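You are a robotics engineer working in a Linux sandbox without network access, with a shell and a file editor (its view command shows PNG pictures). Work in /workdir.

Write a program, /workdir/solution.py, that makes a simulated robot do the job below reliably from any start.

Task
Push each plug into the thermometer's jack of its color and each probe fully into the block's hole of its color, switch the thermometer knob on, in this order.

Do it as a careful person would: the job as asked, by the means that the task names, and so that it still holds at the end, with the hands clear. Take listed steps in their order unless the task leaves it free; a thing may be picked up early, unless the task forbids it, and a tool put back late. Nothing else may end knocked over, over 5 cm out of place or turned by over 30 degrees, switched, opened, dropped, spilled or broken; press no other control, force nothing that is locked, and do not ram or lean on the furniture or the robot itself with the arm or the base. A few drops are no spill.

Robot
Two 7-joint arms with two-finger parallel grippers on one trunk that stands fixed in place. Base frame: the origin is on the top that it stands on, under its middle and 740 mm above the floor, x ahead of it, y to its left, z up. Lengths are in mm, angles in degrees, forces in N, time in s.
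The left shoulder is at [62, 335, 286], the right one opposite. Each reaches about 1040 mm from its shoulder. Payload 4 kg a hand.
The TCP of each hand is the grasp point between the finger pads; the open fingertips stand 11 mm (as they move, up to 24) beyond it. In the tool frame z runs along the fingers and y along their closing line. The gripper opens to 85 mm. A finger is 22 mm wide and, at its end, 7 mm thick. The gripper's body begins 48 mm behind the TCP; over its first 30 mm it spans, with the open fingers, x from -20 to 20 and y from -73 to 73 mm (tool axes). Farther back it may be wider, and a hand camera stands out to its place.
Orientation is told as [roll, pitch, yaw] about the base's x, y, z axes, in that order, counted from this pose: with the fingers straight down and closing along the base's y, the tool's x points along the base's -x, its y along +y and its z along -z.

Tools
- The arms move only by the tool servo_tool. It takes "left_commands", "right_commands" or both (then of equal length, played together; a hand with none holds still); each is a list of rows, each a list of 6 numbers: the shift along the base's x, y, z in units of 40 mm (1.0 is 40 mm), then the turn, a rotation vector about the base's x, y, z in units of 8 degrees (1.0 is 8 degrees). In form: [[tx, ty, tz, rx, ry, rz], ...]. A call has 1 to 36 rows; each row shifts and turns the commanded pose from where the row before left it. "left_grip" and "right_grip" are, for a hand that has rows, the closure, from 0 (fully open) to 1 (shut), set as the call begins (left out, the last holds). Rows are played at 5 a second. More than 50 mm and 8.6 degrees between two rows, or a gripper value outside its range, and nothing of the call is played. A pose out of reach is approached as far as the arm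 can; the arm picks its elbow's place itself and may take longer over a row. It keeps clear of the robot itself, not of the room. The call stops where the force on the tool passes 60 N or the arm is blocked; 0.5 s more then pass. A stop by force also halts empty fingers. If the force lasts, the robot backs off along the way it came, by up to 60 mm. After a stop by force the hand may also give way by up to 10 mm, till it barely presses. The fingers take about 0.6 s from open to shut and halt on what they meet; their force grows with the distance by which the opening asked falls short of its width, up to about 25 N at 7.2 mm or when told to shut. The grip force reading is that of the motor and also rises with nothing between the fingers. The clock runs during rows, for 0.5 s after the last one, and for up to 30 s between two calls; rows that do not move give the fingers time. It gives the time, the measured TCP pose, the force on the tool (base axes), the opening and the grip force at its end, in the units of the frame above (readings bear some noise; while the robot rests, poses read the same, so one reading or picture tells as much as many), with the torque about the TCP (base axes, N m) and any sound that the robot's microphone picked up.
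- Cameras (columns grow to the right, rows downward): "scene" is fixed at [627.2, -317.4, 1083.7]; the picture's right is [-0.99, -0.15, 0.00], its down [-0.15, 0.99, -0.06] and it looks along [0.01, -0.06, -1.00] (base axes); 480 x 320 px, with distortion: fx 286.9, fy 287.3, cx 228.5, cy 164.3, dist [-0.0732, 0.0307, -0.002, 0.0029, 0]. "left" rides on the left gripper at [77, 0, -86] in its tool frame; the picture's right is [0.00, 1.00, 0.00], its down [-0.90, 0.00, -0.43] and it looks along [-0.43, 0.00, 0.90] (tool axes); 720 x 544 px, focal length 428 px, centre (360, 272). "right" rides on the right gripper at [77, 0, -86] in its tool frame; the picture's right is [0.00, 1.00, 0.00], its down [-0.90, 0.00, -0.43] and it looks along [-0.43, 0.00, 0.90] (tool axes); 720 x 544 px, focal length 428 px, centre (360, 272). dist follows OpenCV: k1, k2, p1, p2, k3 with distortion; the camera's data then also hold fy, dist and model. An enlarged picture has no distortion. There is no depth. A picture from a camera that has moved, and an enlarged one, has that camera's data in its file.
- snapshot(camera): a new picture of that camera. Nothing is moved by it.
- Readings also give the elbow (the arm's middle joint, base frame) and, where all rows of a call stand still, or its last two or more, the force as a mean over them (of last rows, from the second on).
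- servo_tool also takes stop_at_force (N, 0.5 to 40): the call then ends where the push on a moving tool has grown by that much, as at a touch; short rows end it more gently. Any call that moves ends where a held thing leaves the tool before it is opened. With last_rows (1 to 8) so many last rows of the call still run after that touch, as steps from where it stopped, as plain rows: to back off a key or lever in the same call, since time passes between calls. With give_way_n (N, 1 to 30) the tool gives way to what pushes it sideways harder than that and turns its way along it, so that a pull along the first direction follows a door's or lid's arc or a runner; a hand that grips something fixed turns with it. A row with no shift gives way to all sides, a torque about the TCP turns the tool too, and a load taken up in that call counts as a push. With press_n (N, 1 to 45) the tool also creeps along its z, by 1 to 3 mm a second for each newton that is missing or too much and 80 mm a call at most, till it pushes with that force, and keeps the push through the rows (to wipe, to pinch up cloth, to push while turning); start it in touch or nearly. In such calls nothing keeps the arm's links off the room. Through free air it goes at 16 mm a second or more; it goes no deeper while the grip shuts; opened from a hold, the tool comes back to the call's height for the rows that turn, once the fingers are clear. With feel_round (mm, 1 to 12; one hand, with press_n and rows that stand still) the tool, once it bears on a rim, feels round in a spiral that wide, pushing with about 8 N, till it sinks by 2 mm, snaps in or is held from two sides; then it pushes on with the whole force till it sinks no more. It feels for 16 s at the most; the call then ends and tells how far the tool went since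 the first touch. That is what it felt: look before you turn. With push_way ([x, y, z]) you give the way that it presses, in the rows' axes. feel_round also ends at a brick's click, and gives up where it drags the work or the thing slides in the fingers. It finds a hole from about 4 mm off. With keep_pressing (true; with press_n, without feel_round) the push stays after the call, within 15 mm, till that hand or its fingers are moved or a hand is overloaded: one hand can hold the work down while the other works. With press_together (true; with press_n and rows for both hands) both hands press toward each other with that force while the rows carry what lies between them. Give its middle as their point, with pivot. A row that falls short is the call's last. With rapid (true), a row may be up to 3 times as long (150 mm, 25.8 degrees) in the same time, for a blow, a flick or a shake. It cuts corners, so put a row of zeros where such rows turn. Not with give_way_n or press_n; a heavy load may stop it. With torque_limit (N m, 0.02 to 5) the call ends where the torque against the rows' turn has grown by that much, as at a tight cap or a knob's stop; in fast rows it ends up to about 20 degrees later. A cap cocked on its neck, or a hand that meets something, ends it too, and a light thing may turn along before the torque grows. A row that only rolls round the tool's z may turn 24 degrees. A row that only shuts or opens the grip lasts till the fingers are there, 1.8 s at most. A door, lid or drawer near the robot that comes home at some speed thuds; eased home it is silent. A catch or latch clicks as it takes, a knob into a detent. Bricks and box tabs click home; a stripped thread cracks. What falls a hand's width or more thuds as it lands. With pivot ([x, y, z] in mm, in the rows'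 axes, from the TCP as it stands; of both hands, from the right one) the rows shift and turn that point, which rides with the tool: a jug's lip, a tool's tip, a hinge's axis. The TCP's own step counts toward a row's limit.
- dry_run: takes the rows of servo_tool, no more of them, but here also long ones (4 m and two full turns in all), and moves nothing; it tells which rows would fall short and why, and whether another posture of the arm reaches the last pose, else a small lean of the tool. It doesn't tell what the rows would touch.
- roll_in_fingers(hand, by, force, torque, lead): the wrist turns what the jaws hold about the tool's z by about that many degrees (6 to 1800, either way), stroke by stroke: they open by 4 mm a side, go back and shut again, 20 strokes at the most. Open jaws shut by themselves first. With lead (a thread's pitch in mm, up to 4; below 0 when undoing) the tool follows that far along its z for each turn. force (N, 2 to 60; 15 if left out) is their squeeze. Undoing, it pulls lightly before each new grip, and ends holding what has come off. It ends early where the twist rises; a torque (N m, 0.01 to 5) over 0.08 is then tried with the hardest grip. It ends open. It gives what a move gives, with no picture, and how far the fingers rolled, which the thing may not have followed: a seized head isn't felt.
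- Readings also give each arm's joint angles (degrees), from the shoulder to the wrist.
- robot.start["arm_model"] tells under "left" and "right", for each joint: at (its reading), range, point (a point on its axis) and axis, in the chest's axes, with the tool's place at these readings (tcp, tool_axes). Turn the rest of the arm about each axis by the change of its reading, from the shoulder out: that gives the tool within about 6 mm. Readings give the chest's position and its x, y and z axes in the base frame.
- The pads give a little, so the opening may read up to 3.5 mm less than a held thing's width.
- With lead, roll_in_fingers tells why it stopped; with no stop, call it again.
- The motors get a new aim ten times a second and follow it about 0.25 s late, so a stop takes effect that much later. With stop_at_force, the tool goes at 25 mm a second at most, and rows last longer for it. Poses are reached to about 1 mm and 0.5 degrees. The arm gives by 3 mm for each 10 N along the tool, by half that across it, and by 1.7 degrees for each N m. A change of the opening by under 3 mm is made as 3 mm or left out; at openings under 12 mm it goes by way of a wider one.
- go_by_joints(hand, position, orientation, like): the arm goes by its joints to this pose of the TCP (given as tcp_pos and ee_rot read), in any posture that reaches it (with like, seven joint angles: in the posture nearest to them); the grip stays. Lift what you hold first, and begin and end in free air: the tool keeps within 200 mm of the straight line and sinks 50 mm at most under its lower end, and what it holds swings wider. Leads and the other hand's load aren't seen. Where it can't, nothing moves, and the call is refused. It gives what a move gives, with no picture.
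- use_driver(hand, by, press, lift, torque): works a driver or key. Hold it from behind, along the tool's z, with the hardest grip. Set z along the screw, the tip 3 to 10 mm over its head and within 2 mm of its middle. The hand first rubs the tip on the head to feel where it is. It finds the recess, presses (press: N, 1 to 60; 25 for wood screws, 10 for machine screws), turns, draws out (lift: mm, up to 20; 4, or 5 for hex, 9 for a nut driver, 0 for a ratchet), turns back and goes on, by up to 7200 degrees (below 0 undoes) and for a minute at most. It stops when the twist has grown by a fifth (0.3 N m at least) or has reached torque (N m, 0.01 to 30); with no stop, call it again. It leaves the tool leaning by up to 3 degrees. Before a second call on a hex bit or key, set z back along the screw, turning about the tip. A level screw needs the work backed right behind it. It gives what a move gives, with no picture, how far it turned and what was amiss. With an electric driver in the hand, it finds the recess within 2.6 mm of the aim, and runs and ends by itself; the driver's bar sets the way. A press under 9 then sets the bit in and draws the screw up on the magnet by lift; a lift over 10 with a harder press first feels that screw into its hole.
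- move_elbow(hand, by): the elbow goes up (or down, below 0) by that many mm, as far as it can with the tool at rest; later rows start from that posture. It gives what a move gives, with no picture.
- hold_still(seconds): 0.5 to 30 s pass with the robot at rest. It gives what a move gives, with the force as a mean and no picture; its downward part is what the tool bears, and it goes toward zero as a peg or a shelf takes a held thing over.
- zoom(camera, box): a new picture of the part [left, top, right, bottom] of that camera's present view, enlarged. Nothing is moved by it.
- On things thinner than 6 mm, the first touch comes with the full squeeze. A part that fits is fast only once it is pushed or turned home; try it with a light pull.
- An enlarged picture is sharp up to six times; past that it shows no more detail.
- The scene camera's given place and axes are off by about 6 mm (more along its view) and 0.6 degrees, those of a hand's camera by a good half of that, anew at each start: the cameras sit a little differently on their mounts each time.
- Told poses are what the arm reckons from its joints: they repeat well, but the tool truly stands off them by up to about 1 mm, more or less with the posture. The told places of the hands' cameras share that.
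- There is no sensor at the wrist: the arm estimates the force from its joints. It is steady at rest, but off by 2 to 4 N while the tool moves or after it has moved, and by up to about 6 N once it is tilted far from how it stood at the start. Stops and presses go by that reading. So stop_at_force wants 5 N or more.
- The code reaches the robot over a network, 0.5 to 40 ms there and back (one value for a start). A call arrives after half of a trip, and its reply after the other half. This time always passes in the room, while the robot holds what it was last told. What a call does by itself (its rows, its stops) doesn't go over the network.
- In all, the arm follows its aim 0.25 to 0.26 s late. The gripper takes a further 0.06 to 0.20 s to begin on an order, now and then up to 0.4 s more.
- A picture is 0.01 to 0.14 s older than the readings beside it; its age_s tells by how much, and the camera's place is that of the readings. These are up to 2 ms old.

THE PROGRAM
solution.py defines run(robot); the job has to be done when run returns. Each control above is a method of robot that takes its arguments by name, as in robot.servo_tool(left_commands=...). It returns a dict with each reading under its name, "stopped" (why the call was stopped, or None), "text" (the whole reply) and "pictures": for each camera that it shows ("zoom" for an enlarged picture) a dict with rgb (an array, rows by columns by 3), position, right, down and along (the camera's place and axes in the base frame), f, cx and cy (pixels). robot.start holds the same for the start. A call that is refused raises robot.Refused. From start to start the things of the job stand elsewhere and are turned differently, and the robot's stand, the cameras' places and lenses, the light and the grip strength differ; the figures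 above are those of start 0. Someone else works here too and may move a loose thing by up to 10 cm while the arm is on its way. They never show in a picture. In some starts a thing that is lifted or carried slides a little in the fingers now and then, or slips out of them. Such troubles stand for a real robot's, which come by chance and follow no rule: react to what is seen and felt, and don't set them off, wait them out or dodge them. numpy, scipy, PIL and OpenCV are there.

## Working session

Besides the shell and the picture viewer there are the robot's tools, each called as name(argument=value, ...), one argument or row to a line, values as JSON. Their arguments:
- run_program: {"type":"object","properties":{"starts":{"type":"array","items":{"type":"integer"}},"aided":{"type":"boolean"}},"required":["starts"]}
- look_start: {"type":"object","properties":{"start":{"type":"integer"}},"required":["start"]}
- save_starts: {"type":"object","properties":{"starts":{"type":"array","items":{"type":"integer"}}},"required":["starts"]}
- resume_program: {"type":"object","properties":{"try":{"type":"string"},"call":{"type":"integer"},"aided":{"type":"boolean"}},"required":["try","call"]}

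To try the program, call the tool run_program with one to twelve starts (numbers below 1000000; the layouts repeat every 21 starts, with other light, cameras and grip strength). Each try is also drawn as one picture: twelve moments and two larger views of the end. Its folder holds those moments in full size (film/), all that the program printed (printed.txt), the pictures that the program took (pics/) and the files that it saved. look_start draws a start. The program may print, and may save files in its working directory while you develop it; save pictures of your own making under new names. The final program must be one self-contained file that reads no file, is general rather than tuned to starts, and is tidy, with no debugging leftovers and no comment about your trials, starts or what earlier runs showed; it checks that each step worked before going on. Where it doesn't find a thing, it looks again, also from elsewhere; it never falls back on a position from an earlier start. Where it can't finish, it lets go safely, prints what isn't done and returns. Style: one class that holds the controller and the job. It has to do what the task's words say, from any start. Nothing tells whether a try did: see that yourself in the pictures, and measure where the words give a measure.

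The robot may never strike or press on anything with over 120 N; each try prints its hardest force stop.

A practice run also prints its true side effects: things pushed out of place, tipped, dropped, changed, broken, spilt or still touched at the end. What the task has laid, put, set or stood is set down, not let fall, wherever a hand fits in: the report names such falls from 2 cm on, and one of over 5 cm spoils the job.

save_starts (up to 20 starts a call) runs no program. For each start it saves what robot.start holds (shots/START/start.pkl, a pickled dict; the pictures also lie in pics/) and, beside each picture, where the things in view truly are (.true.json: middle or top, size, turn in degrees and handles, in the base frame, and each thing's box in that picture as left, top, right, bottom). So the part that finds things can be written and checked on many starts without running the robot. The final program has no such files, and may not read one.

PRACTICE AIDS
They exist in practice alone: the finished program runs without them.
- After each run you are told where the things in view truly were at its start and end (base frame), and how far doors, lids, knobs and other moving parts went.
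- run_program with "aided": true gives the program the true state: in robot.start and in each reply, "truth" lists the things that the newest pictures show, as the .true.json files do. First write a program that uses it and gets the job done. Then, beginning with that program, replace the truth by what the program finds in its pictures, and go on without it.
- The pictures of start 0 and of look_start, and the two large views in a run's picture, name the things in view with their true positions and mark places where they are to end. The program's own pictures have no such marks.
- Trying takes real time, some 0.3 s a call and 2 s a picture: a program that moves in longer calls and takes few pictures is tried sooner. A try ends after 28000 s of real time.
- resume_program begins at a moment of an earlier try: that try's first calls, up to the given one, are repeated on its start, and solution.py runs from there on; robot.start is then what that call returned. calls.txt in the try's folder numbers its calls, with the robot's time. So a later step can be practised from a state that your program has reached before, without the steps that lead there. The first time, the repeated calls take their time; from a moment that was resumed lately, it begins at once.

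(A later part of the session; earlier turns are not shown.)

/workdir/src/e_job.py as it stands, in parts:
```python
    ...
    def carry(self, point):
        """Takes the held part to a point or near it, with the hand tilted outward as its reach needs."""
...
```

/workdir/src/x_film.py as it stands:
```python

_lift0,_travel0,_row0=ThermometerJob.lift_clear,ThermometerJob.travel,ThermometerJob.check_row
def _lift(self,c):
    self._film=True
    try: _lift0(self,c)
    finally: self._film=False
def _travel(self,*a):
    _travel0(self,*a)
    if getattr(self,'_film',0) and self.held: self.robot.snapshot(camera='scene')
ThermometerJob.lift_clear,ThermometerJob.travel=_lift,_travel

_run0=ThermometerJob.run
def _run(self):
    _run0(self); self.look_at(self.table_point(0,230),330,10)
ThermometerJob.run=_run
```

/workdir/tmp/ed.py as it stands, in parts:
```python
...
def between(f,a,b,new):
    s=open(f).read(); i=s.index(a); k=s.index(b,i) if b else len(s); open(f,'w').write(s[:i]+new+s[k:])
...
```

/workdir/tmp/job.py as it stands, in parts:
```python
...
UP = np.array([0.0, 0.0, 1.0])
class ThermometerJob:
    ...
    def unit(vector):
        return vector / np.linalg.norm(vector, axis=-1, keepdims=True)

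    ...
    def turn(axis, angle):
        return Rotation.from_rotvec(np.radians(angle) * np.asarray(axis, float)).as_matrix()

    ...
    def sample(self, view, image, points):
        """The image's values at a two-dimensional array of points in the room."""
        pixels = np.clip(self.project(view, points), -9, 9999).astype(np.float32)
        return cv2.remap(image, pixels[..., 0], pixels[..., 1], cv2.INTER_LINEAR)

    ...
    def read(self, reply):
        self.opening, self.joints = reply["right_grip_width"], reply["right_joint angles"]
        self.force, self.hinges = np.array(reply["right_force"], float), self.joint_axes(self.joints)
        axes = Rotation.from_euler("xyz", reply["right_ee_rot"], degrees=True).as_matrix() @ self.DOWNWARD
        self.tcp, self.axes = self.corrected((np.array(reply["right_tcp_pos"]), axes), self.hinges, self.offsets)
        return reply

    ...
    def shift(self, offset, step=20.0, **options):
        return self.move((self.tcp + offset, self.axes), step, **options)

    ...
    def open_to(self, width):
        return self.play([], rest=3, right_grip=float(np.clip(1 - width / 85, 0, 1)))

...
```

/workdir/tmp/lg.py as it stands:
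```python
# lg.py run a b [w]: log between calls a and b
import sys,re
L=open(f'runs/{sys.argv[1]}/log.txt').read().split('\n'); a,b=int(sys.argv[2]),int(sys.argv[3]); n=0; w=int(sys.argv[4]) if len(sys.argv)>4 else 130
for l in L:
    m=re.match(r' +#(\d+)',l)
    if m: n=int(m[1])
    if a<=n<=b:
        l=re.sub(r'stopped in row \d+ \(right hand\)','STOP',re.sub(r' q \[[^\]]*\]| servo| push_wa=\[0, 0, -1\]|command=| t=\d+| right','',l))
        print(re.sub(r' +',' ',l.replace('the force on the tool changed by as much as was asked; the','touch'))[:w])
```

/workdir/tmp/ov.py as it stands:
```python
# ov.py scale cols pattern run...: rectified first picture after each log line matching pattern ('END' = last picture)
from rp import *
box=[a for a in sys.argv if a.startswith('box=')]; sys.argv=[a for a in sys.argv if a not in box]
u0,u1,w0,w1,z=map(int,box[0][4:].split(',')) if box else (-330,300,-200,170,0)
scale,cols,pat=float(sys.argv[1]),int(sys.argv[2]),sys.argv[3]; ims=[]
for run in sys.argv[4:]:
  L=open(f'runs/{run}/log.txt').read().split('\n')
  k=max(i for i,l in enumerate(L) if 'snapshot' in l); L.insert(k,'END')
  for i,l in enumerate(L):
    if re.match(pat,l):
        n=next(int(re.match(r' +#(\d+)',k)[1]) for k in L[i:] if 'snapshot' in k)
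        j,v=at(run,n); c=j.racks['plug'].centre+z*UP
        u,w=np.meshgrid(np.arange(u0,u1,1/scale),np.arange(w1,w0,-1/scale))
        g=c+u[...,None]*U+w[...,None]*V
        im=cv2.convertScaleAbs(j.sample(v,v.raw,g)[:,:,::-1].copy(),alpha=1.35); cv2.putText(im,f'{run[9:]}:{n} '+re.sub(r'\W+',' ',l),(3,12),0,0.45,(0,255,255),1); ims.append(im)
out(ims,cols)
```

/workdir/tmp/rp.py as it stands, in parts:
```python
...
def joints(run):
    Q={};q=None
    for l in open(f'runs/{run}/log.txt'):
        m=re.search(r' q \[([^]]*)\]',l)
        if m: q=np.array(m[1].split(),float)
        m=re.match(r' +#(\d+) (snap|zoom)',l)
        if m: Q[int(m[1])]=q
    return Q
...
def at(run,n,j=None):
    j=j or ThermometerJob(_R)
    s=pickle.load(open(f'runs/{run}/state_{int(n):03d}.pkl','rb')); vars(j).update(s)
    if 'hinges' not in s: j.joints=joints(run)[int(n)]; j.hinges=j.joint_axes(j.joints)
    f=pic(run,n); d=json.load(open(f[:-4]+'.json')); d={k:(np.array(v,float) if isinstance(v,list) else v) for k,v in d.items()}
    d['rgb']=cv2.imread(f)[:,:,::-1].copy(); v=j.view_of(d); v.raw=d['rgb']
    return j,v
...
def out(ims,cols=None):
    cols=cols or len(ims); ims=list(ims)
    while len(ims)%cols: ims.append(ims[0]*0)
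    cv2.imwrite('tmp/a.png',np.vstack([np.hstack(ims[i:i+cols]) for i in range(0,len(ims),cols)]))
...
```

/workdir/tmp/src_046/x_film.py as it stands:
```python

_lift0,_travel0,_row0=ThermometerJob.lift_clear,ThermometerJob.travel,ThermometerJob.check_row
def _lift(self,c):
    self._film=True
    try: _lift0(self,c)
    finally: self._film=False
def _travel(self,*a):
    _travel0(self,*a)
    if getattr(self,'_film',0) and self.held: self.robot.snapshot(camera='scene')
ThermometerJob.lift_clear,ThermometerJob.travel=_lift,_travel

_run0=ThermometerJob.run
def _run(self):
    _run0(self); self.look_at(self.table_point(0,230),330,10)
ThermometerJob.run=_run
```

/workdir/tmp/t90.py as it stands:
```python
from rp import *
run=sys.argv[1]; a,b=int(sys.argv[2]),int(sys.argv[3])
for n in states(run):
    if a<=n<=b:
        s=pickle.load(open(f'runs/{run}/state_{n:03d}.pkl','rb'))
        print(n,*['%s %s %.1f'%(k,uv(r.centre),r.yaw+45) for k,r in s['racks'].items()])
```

```bash
cd /workdir; export PYTHONPATH=$PYTHONPATH:tmp; cat tmp/sc.py; for r in runs/041*; do echo $r $(grep -E '^(!!|> haul|< snagged|> examine|> tow|< choose_grip <)' $r/log.txt | sed -n '/haul/,$p' | cut -c1-44 | tr '\n' ';') $(sed -n '/haul_in/,$p' $r/log.txt | grep -m1 "grip=1.0" | sed 's/.* w /w /'); done; python3 tmp/ov.py 0.7 4 '> inspect' 041_start{0,1,3,4,6,7,8,10} > /dev/null; cat > tmp/t107.py <<'E'
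from rp import *
ims=[]
for run in sys.argv[1:]:
    L=open(f'runs/{run}/log.txt').read().split('\n'); i=next(i for i,l in enumerate(L) if l.startswith('> haul'))
    k=next(i2 for i2 in range(i,len(L)) if L[i2].startswith('> sweep'))
    for i in (i,k):
        n=next(int(re.match(r' +#(\d+)',l)[1]) for l in L[i:] if 'snapshot right' in l)
        j,v=at(run,n); c=j.racks['plug'].centre*(1,1,0)
        u,w=np.meshgrid(np.arange(-260,240,1/.7),np.arange(90,-260,-1/.7))
        im=cv2.convertScaleAbs(j.sample(v,v.raw,c+u[...,None]*U+w[...,None]*V)[:,:,::-1].copy(),alpha=1.35); cv2.putText(im,f'{run[9:]}:{n}',(3,12),0,0.45,(0,255,255),1); ims.append(im)
out(ims,4)
E
python3 tmp/t107.py 041_start{0,1,3,4,6,7,8,10}
```

```text
import sys,glob,cv2,numpy as np,os
ims=[]
for r in sys.argv[1:]:
    for p in sorted(glob.glob(f'runs/{r}/pics/*_scene.png'),key=lambda s:int(os.path.basename(s).split('_')[0]))[0:9]:
        if os.path.basename(p).startswith('000'): continue
        im=cv2.imread(p)[40:300,40:380]; im=cv2.resize((255*(im/255.)**0.8).astype(np.uint8),None,fx=1.15,fy=1.15,interpolation=cv2.INTER_CUBIC); cv2.putText(im,r[9:]+' '+os.path.basename(p),(3,12),0,0.45,(0,255,255),1); ims.append(im)
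cv2.imwrite('tmp/a.png',np.vstack([np.hstack(ims[i:i+4]) for i in range(0,len(ims)-3,4)]))
runs/041_start0 > haul_in (red);< choose_grip <grip 33 10 7 r0 cost 7>;< snagged False; w 1.9
runs/041_start1 > haul_in (red);< choose_grip <grip 33 0 7 r0 cost 0>;< snagged False; w 2.1
runs/041_start10 > haul_in (purple);< choose_grip <grip 0 0 -35 r0 cost 14>;< snagged False;< choose_grip <grip 33 0 7 r0 cost 0>;< snagged False; w 1.2
runs/041_start3 > haul_in (blue);< choose_grip <grip 33 0 7 r0 cost 0>;< snagged False; w 2.2
runs/041_start4 > haul_in (purple);> tow ((purple,probe));> haul_in (purple);< choose_grip <grip 33 0 7 r0 cost 0>;< snagged False; w 1.1
runs/041_start6 > haul_in (yellow);> tow ((yellow,probe));> haul_in (yellow);< choose_grip <grip 33 0 7 r0 cost 0>;< snagged False; w 0.8
runs/041_start7 > haul_in (green);< choose_grip <grip 33 -10 7 r0 cost 9>;< snagged False; w 1.5
runs/041_start8 > haul_in (purple);< choose_grip <grip 33 0 7 r0 cost 0>;< snagged False; w 1.6
```

View /workdir/tmp/a.png

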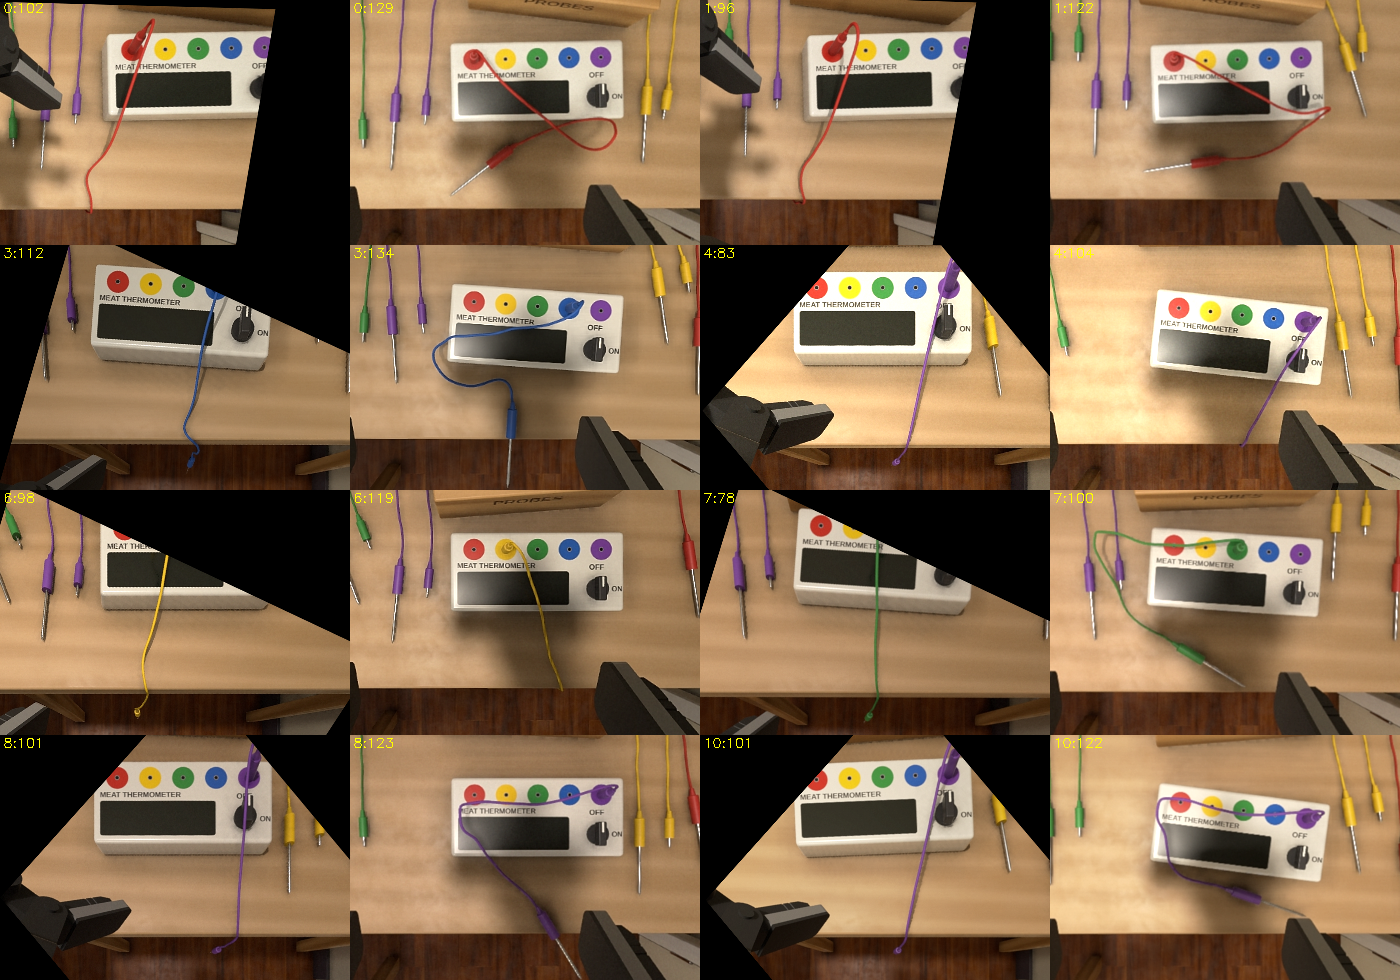

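```bash
cd /workdir; export PYTHONPATH=$PYTHONPATH:tmp; python3 tmp/lg.py 041_start4 88 102 110| grep -v snapshot; python3 tmp/lg.py 041_start6 103 117 110| grep -v snapshot; python3 tmp/lg.py 041_start10 106 120 110| grep -v snapshot; python3 tmp/t90.py 041_start10 60 125 | cut -c1-40; python3 tmp/sc.py 041_start4 041_start6 041_start10
```

```text
 #88 3 grip=0.75 [742.3 15.3 78.8] F [ 1.7 -0.7 0.9] w 21.3 
 #89 3 [742.5 14.1 40.8] F [0.4 1. 0.7] w 21.3 
 #90 7 stop_at=6 [742.8 15.2 24.2] F [ 2.8 -0.8 4.2] w 21.3 
 #91 4 grip=1.0 [743. 15.1 24.2] F [2. 0.2 4.4] w 1.1 
 #92 4 [742.4 14.6 67.3] F [ 1.6 -0.8 0.1] w 1.1 
 #93 16 [779.9 159.4 286.1] F [ 1.2 -1. -3.2] w 1.1 
 #95 9 [690.3 102.6 218.3] F [ 1.4 -0.3 -0.4] w 1.1 
 #97 9 [630.4 78. 107.5] F [ 2.9 -0.8 -0.1] w 1.1 
 #99 3 grip=0.47 [630.5 78. 107.5] F [ 3. -0.8 0.2] w 45.1 
 #100 4 [630.4 77.9 166.9] F [ 0.8 -0.1 -0.3] w 45.1 
 #102 3 grip=0.0 [630.9 78.1 167.1] F [ 0.7 -0. 0.1] w 85.3 
> sweep (((purple,probe)))
 #103 3 grip=0.75 [654.7 15.9 79.8] F [1.3 0.2 0.5] w 22.0 
 #104 3 [654.6 15.2 40.9] F [ 0.2 -0.1 -0.5] w 22.0 
 #105 7 stop_at=6 [654.9 15.5 24.1] F [-0.6 1. 4. ] w 22.0 
 #106 4 grip=1.0 [655. 15.9 24.1] F [0. 0.7 4. ] w 0.8 
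 #107 4 [654.4 15.4 67.7] F [-0.1 -0.4 -0.7] w 0.8 
 #108 16 [667.9 181.9 281.5] F [ 0.1 0.6 -4. ] w 0.8 
 #110 10 [766.1 103.5 218.5] F [ 0.9 0.6 -0.4] w 0.8 
 #112 9 [823.6 78.4 107.8] F [ 0.1 0. -0.5] w 0.8 
 #114 3 grip=0.47 [823.6 78.3 107.8] F [-0.3 -0.5 -0.4] w 45.2 
 #115 3 [823.6 78.6 167.6] F [ 0.1 -0.3 -0.4] w 45.2 
 #117 3 grip=0.0 [823.6 78.6 167.9] F [ 0.2 -0.7 -0.5] w 85.1 
> sweep (((yellow,probe)))
 #106 3 grip=0.75 [727.8 13.3 79.2] F [-1.1 -0.8 -0.6] w 21.2 
 #107 3 [727.9 12.2 40.9] F [-0.8 -0.1 -0.2] w 21.2 
 #108 7 stop_at=6 [728.3 12.4 23.9] F [-1.7 0.3 3.6] w 21.2 
 #109 4 grip=1.0 [728.8 12.9 24.2] F [-1.8 0.7 3.7] w 1.2 
 #110 4 [728.2 12.7 67.1] F [-0.4 0.6 -1.8] w 1.2 
 #111 15 [763.5 144.8 287.7] F [ 0.2 -0.9 -4.3] w 1.2 
 #113 9 [677.2 100.2 217.9] F [-0.2 -1. -1.1] w 1.2 
 #115 9 [614.6 75.9 106.8] F [-0.4 -0.3 -0.2] w 1.2 
 #117 3 grip=0.47 [614.8 75.9 106.8] F [-0.4 -0.4 0. ] w 45.2 
 #118 4 [615.1 75.7 167.2] F [-0.8 -0.2 0.1] w 45.2 
 #120 3 grip=0.0 [615. 75.8 167. ] F [-0.9 -0.3 0.1] w 85.2 
> sweep (((purple,probe)))
60 plug [694.  195.6  34. ] 2.6 probe [6
79 plug [694.  195.6  34. ] 2.6 probe [6
81 plug [693.8 195.   34. ] 2.3 probe [6
83 plug [694.  195.1  34. ] 2.4 probe [6
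86 plug [694.  194.4  34. ] 2.4 probe [6
93 plug [694.  194.4  34. ] 2.4 probe [6
101 plug [694.  194.4  34. ] 2.4 probe [
103 plug [694.  194.4  34. ] 2.4 probe [
122 plug [694.  194.4  34. ] 2.4 probe [
124 plug [701.9 173.7  34. ] -7.4 probe 
```

View /workdir/tmp/a.png

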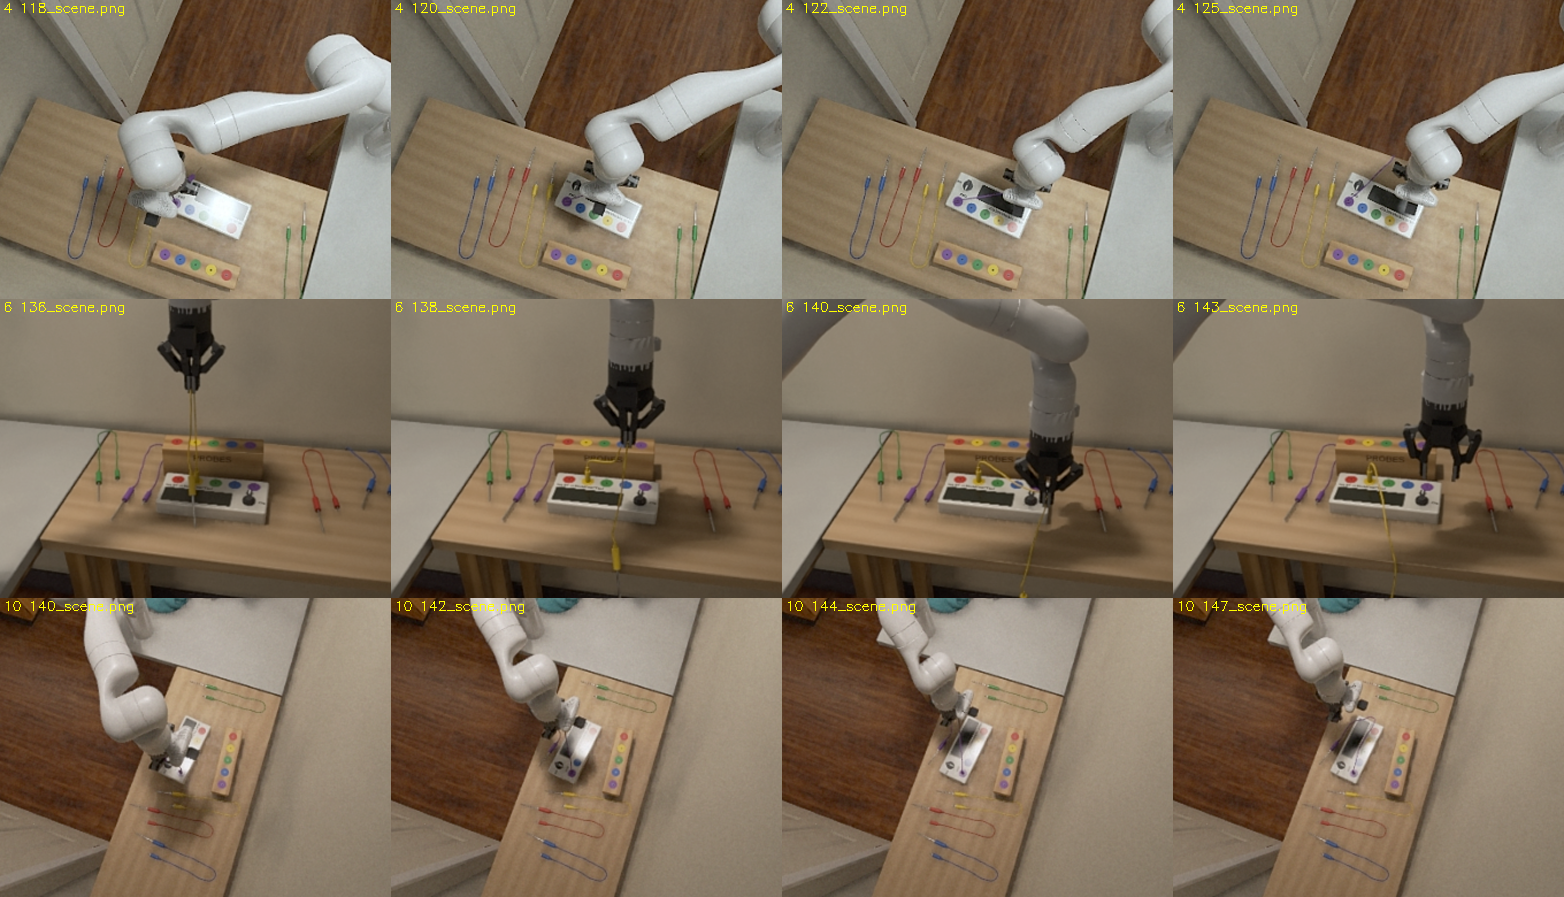

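```bash
cd /workdir; export PYTHONPATH=$PYTHONPATH:tmp; cat > tmp/e49.py <<'E'
from ed import *
between(J,'        # The hand swings up round the plug','        self.held = None\n        self.open_to(45)\n        self.shift(60','''        # The hand swings up round the plug till the whole probe is over the edge, and comes down sideways.
        span, hinge = 0.92 * (spot - jack), self.unit(np.cross(spot - jack, UP))
        length, side = np.linalg.norm(span), np.copysign(1, middle) * self.table.along - 0.15 * self.table.inward
        self.carry(jack + self.turn(hinge, 2 * np.degrees(np.arcsin(min((self.LEAD - length) / (2 * length), 0.88)))) @ span)
        for slope in np.radians((40, 5)):
            self.carry(jack + length * (np.cos(slope) * side + np.sin(slope) * UP))
''')
E
python3 tmp/e49.py; sed -n '/def haul_in/,/def tow/p' src/e_job.py | tail -14; ./build.sh x_film.py
```

```text
        self.travel((grip.pose[0] + 55 * UP, grip.pose[1]), self.safe_height())
        self.pick(part, grip)
        self.held.centre = grip.point
        # The hand swings up round the plug till the whole probe is over the edge, and comes down sideways.
        span, hinge = 0.92 * (spot - jack), self.unit(np.cross(spot - jack, UP))
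        length, side = np.linalg.norm(span), np.copysign(1, middle) * self.table.along - 0.15 * self.table.inward
        self.carry(jack + self.turn(hinge, 2 * np.degrees(np.arcsin(min((self.LEAD - length) / (2 * length), 0.88)))) @ span)
        for slope in np.radians((40, 5)):
            self.carry(jack + length * (np.cos(slope) * side + np.sin(slope) * UP))
        self.held = None
        self.open_to(45)
        self.shift(60 * UP)

    def tow(self, name):
1917 ../solution.py
```

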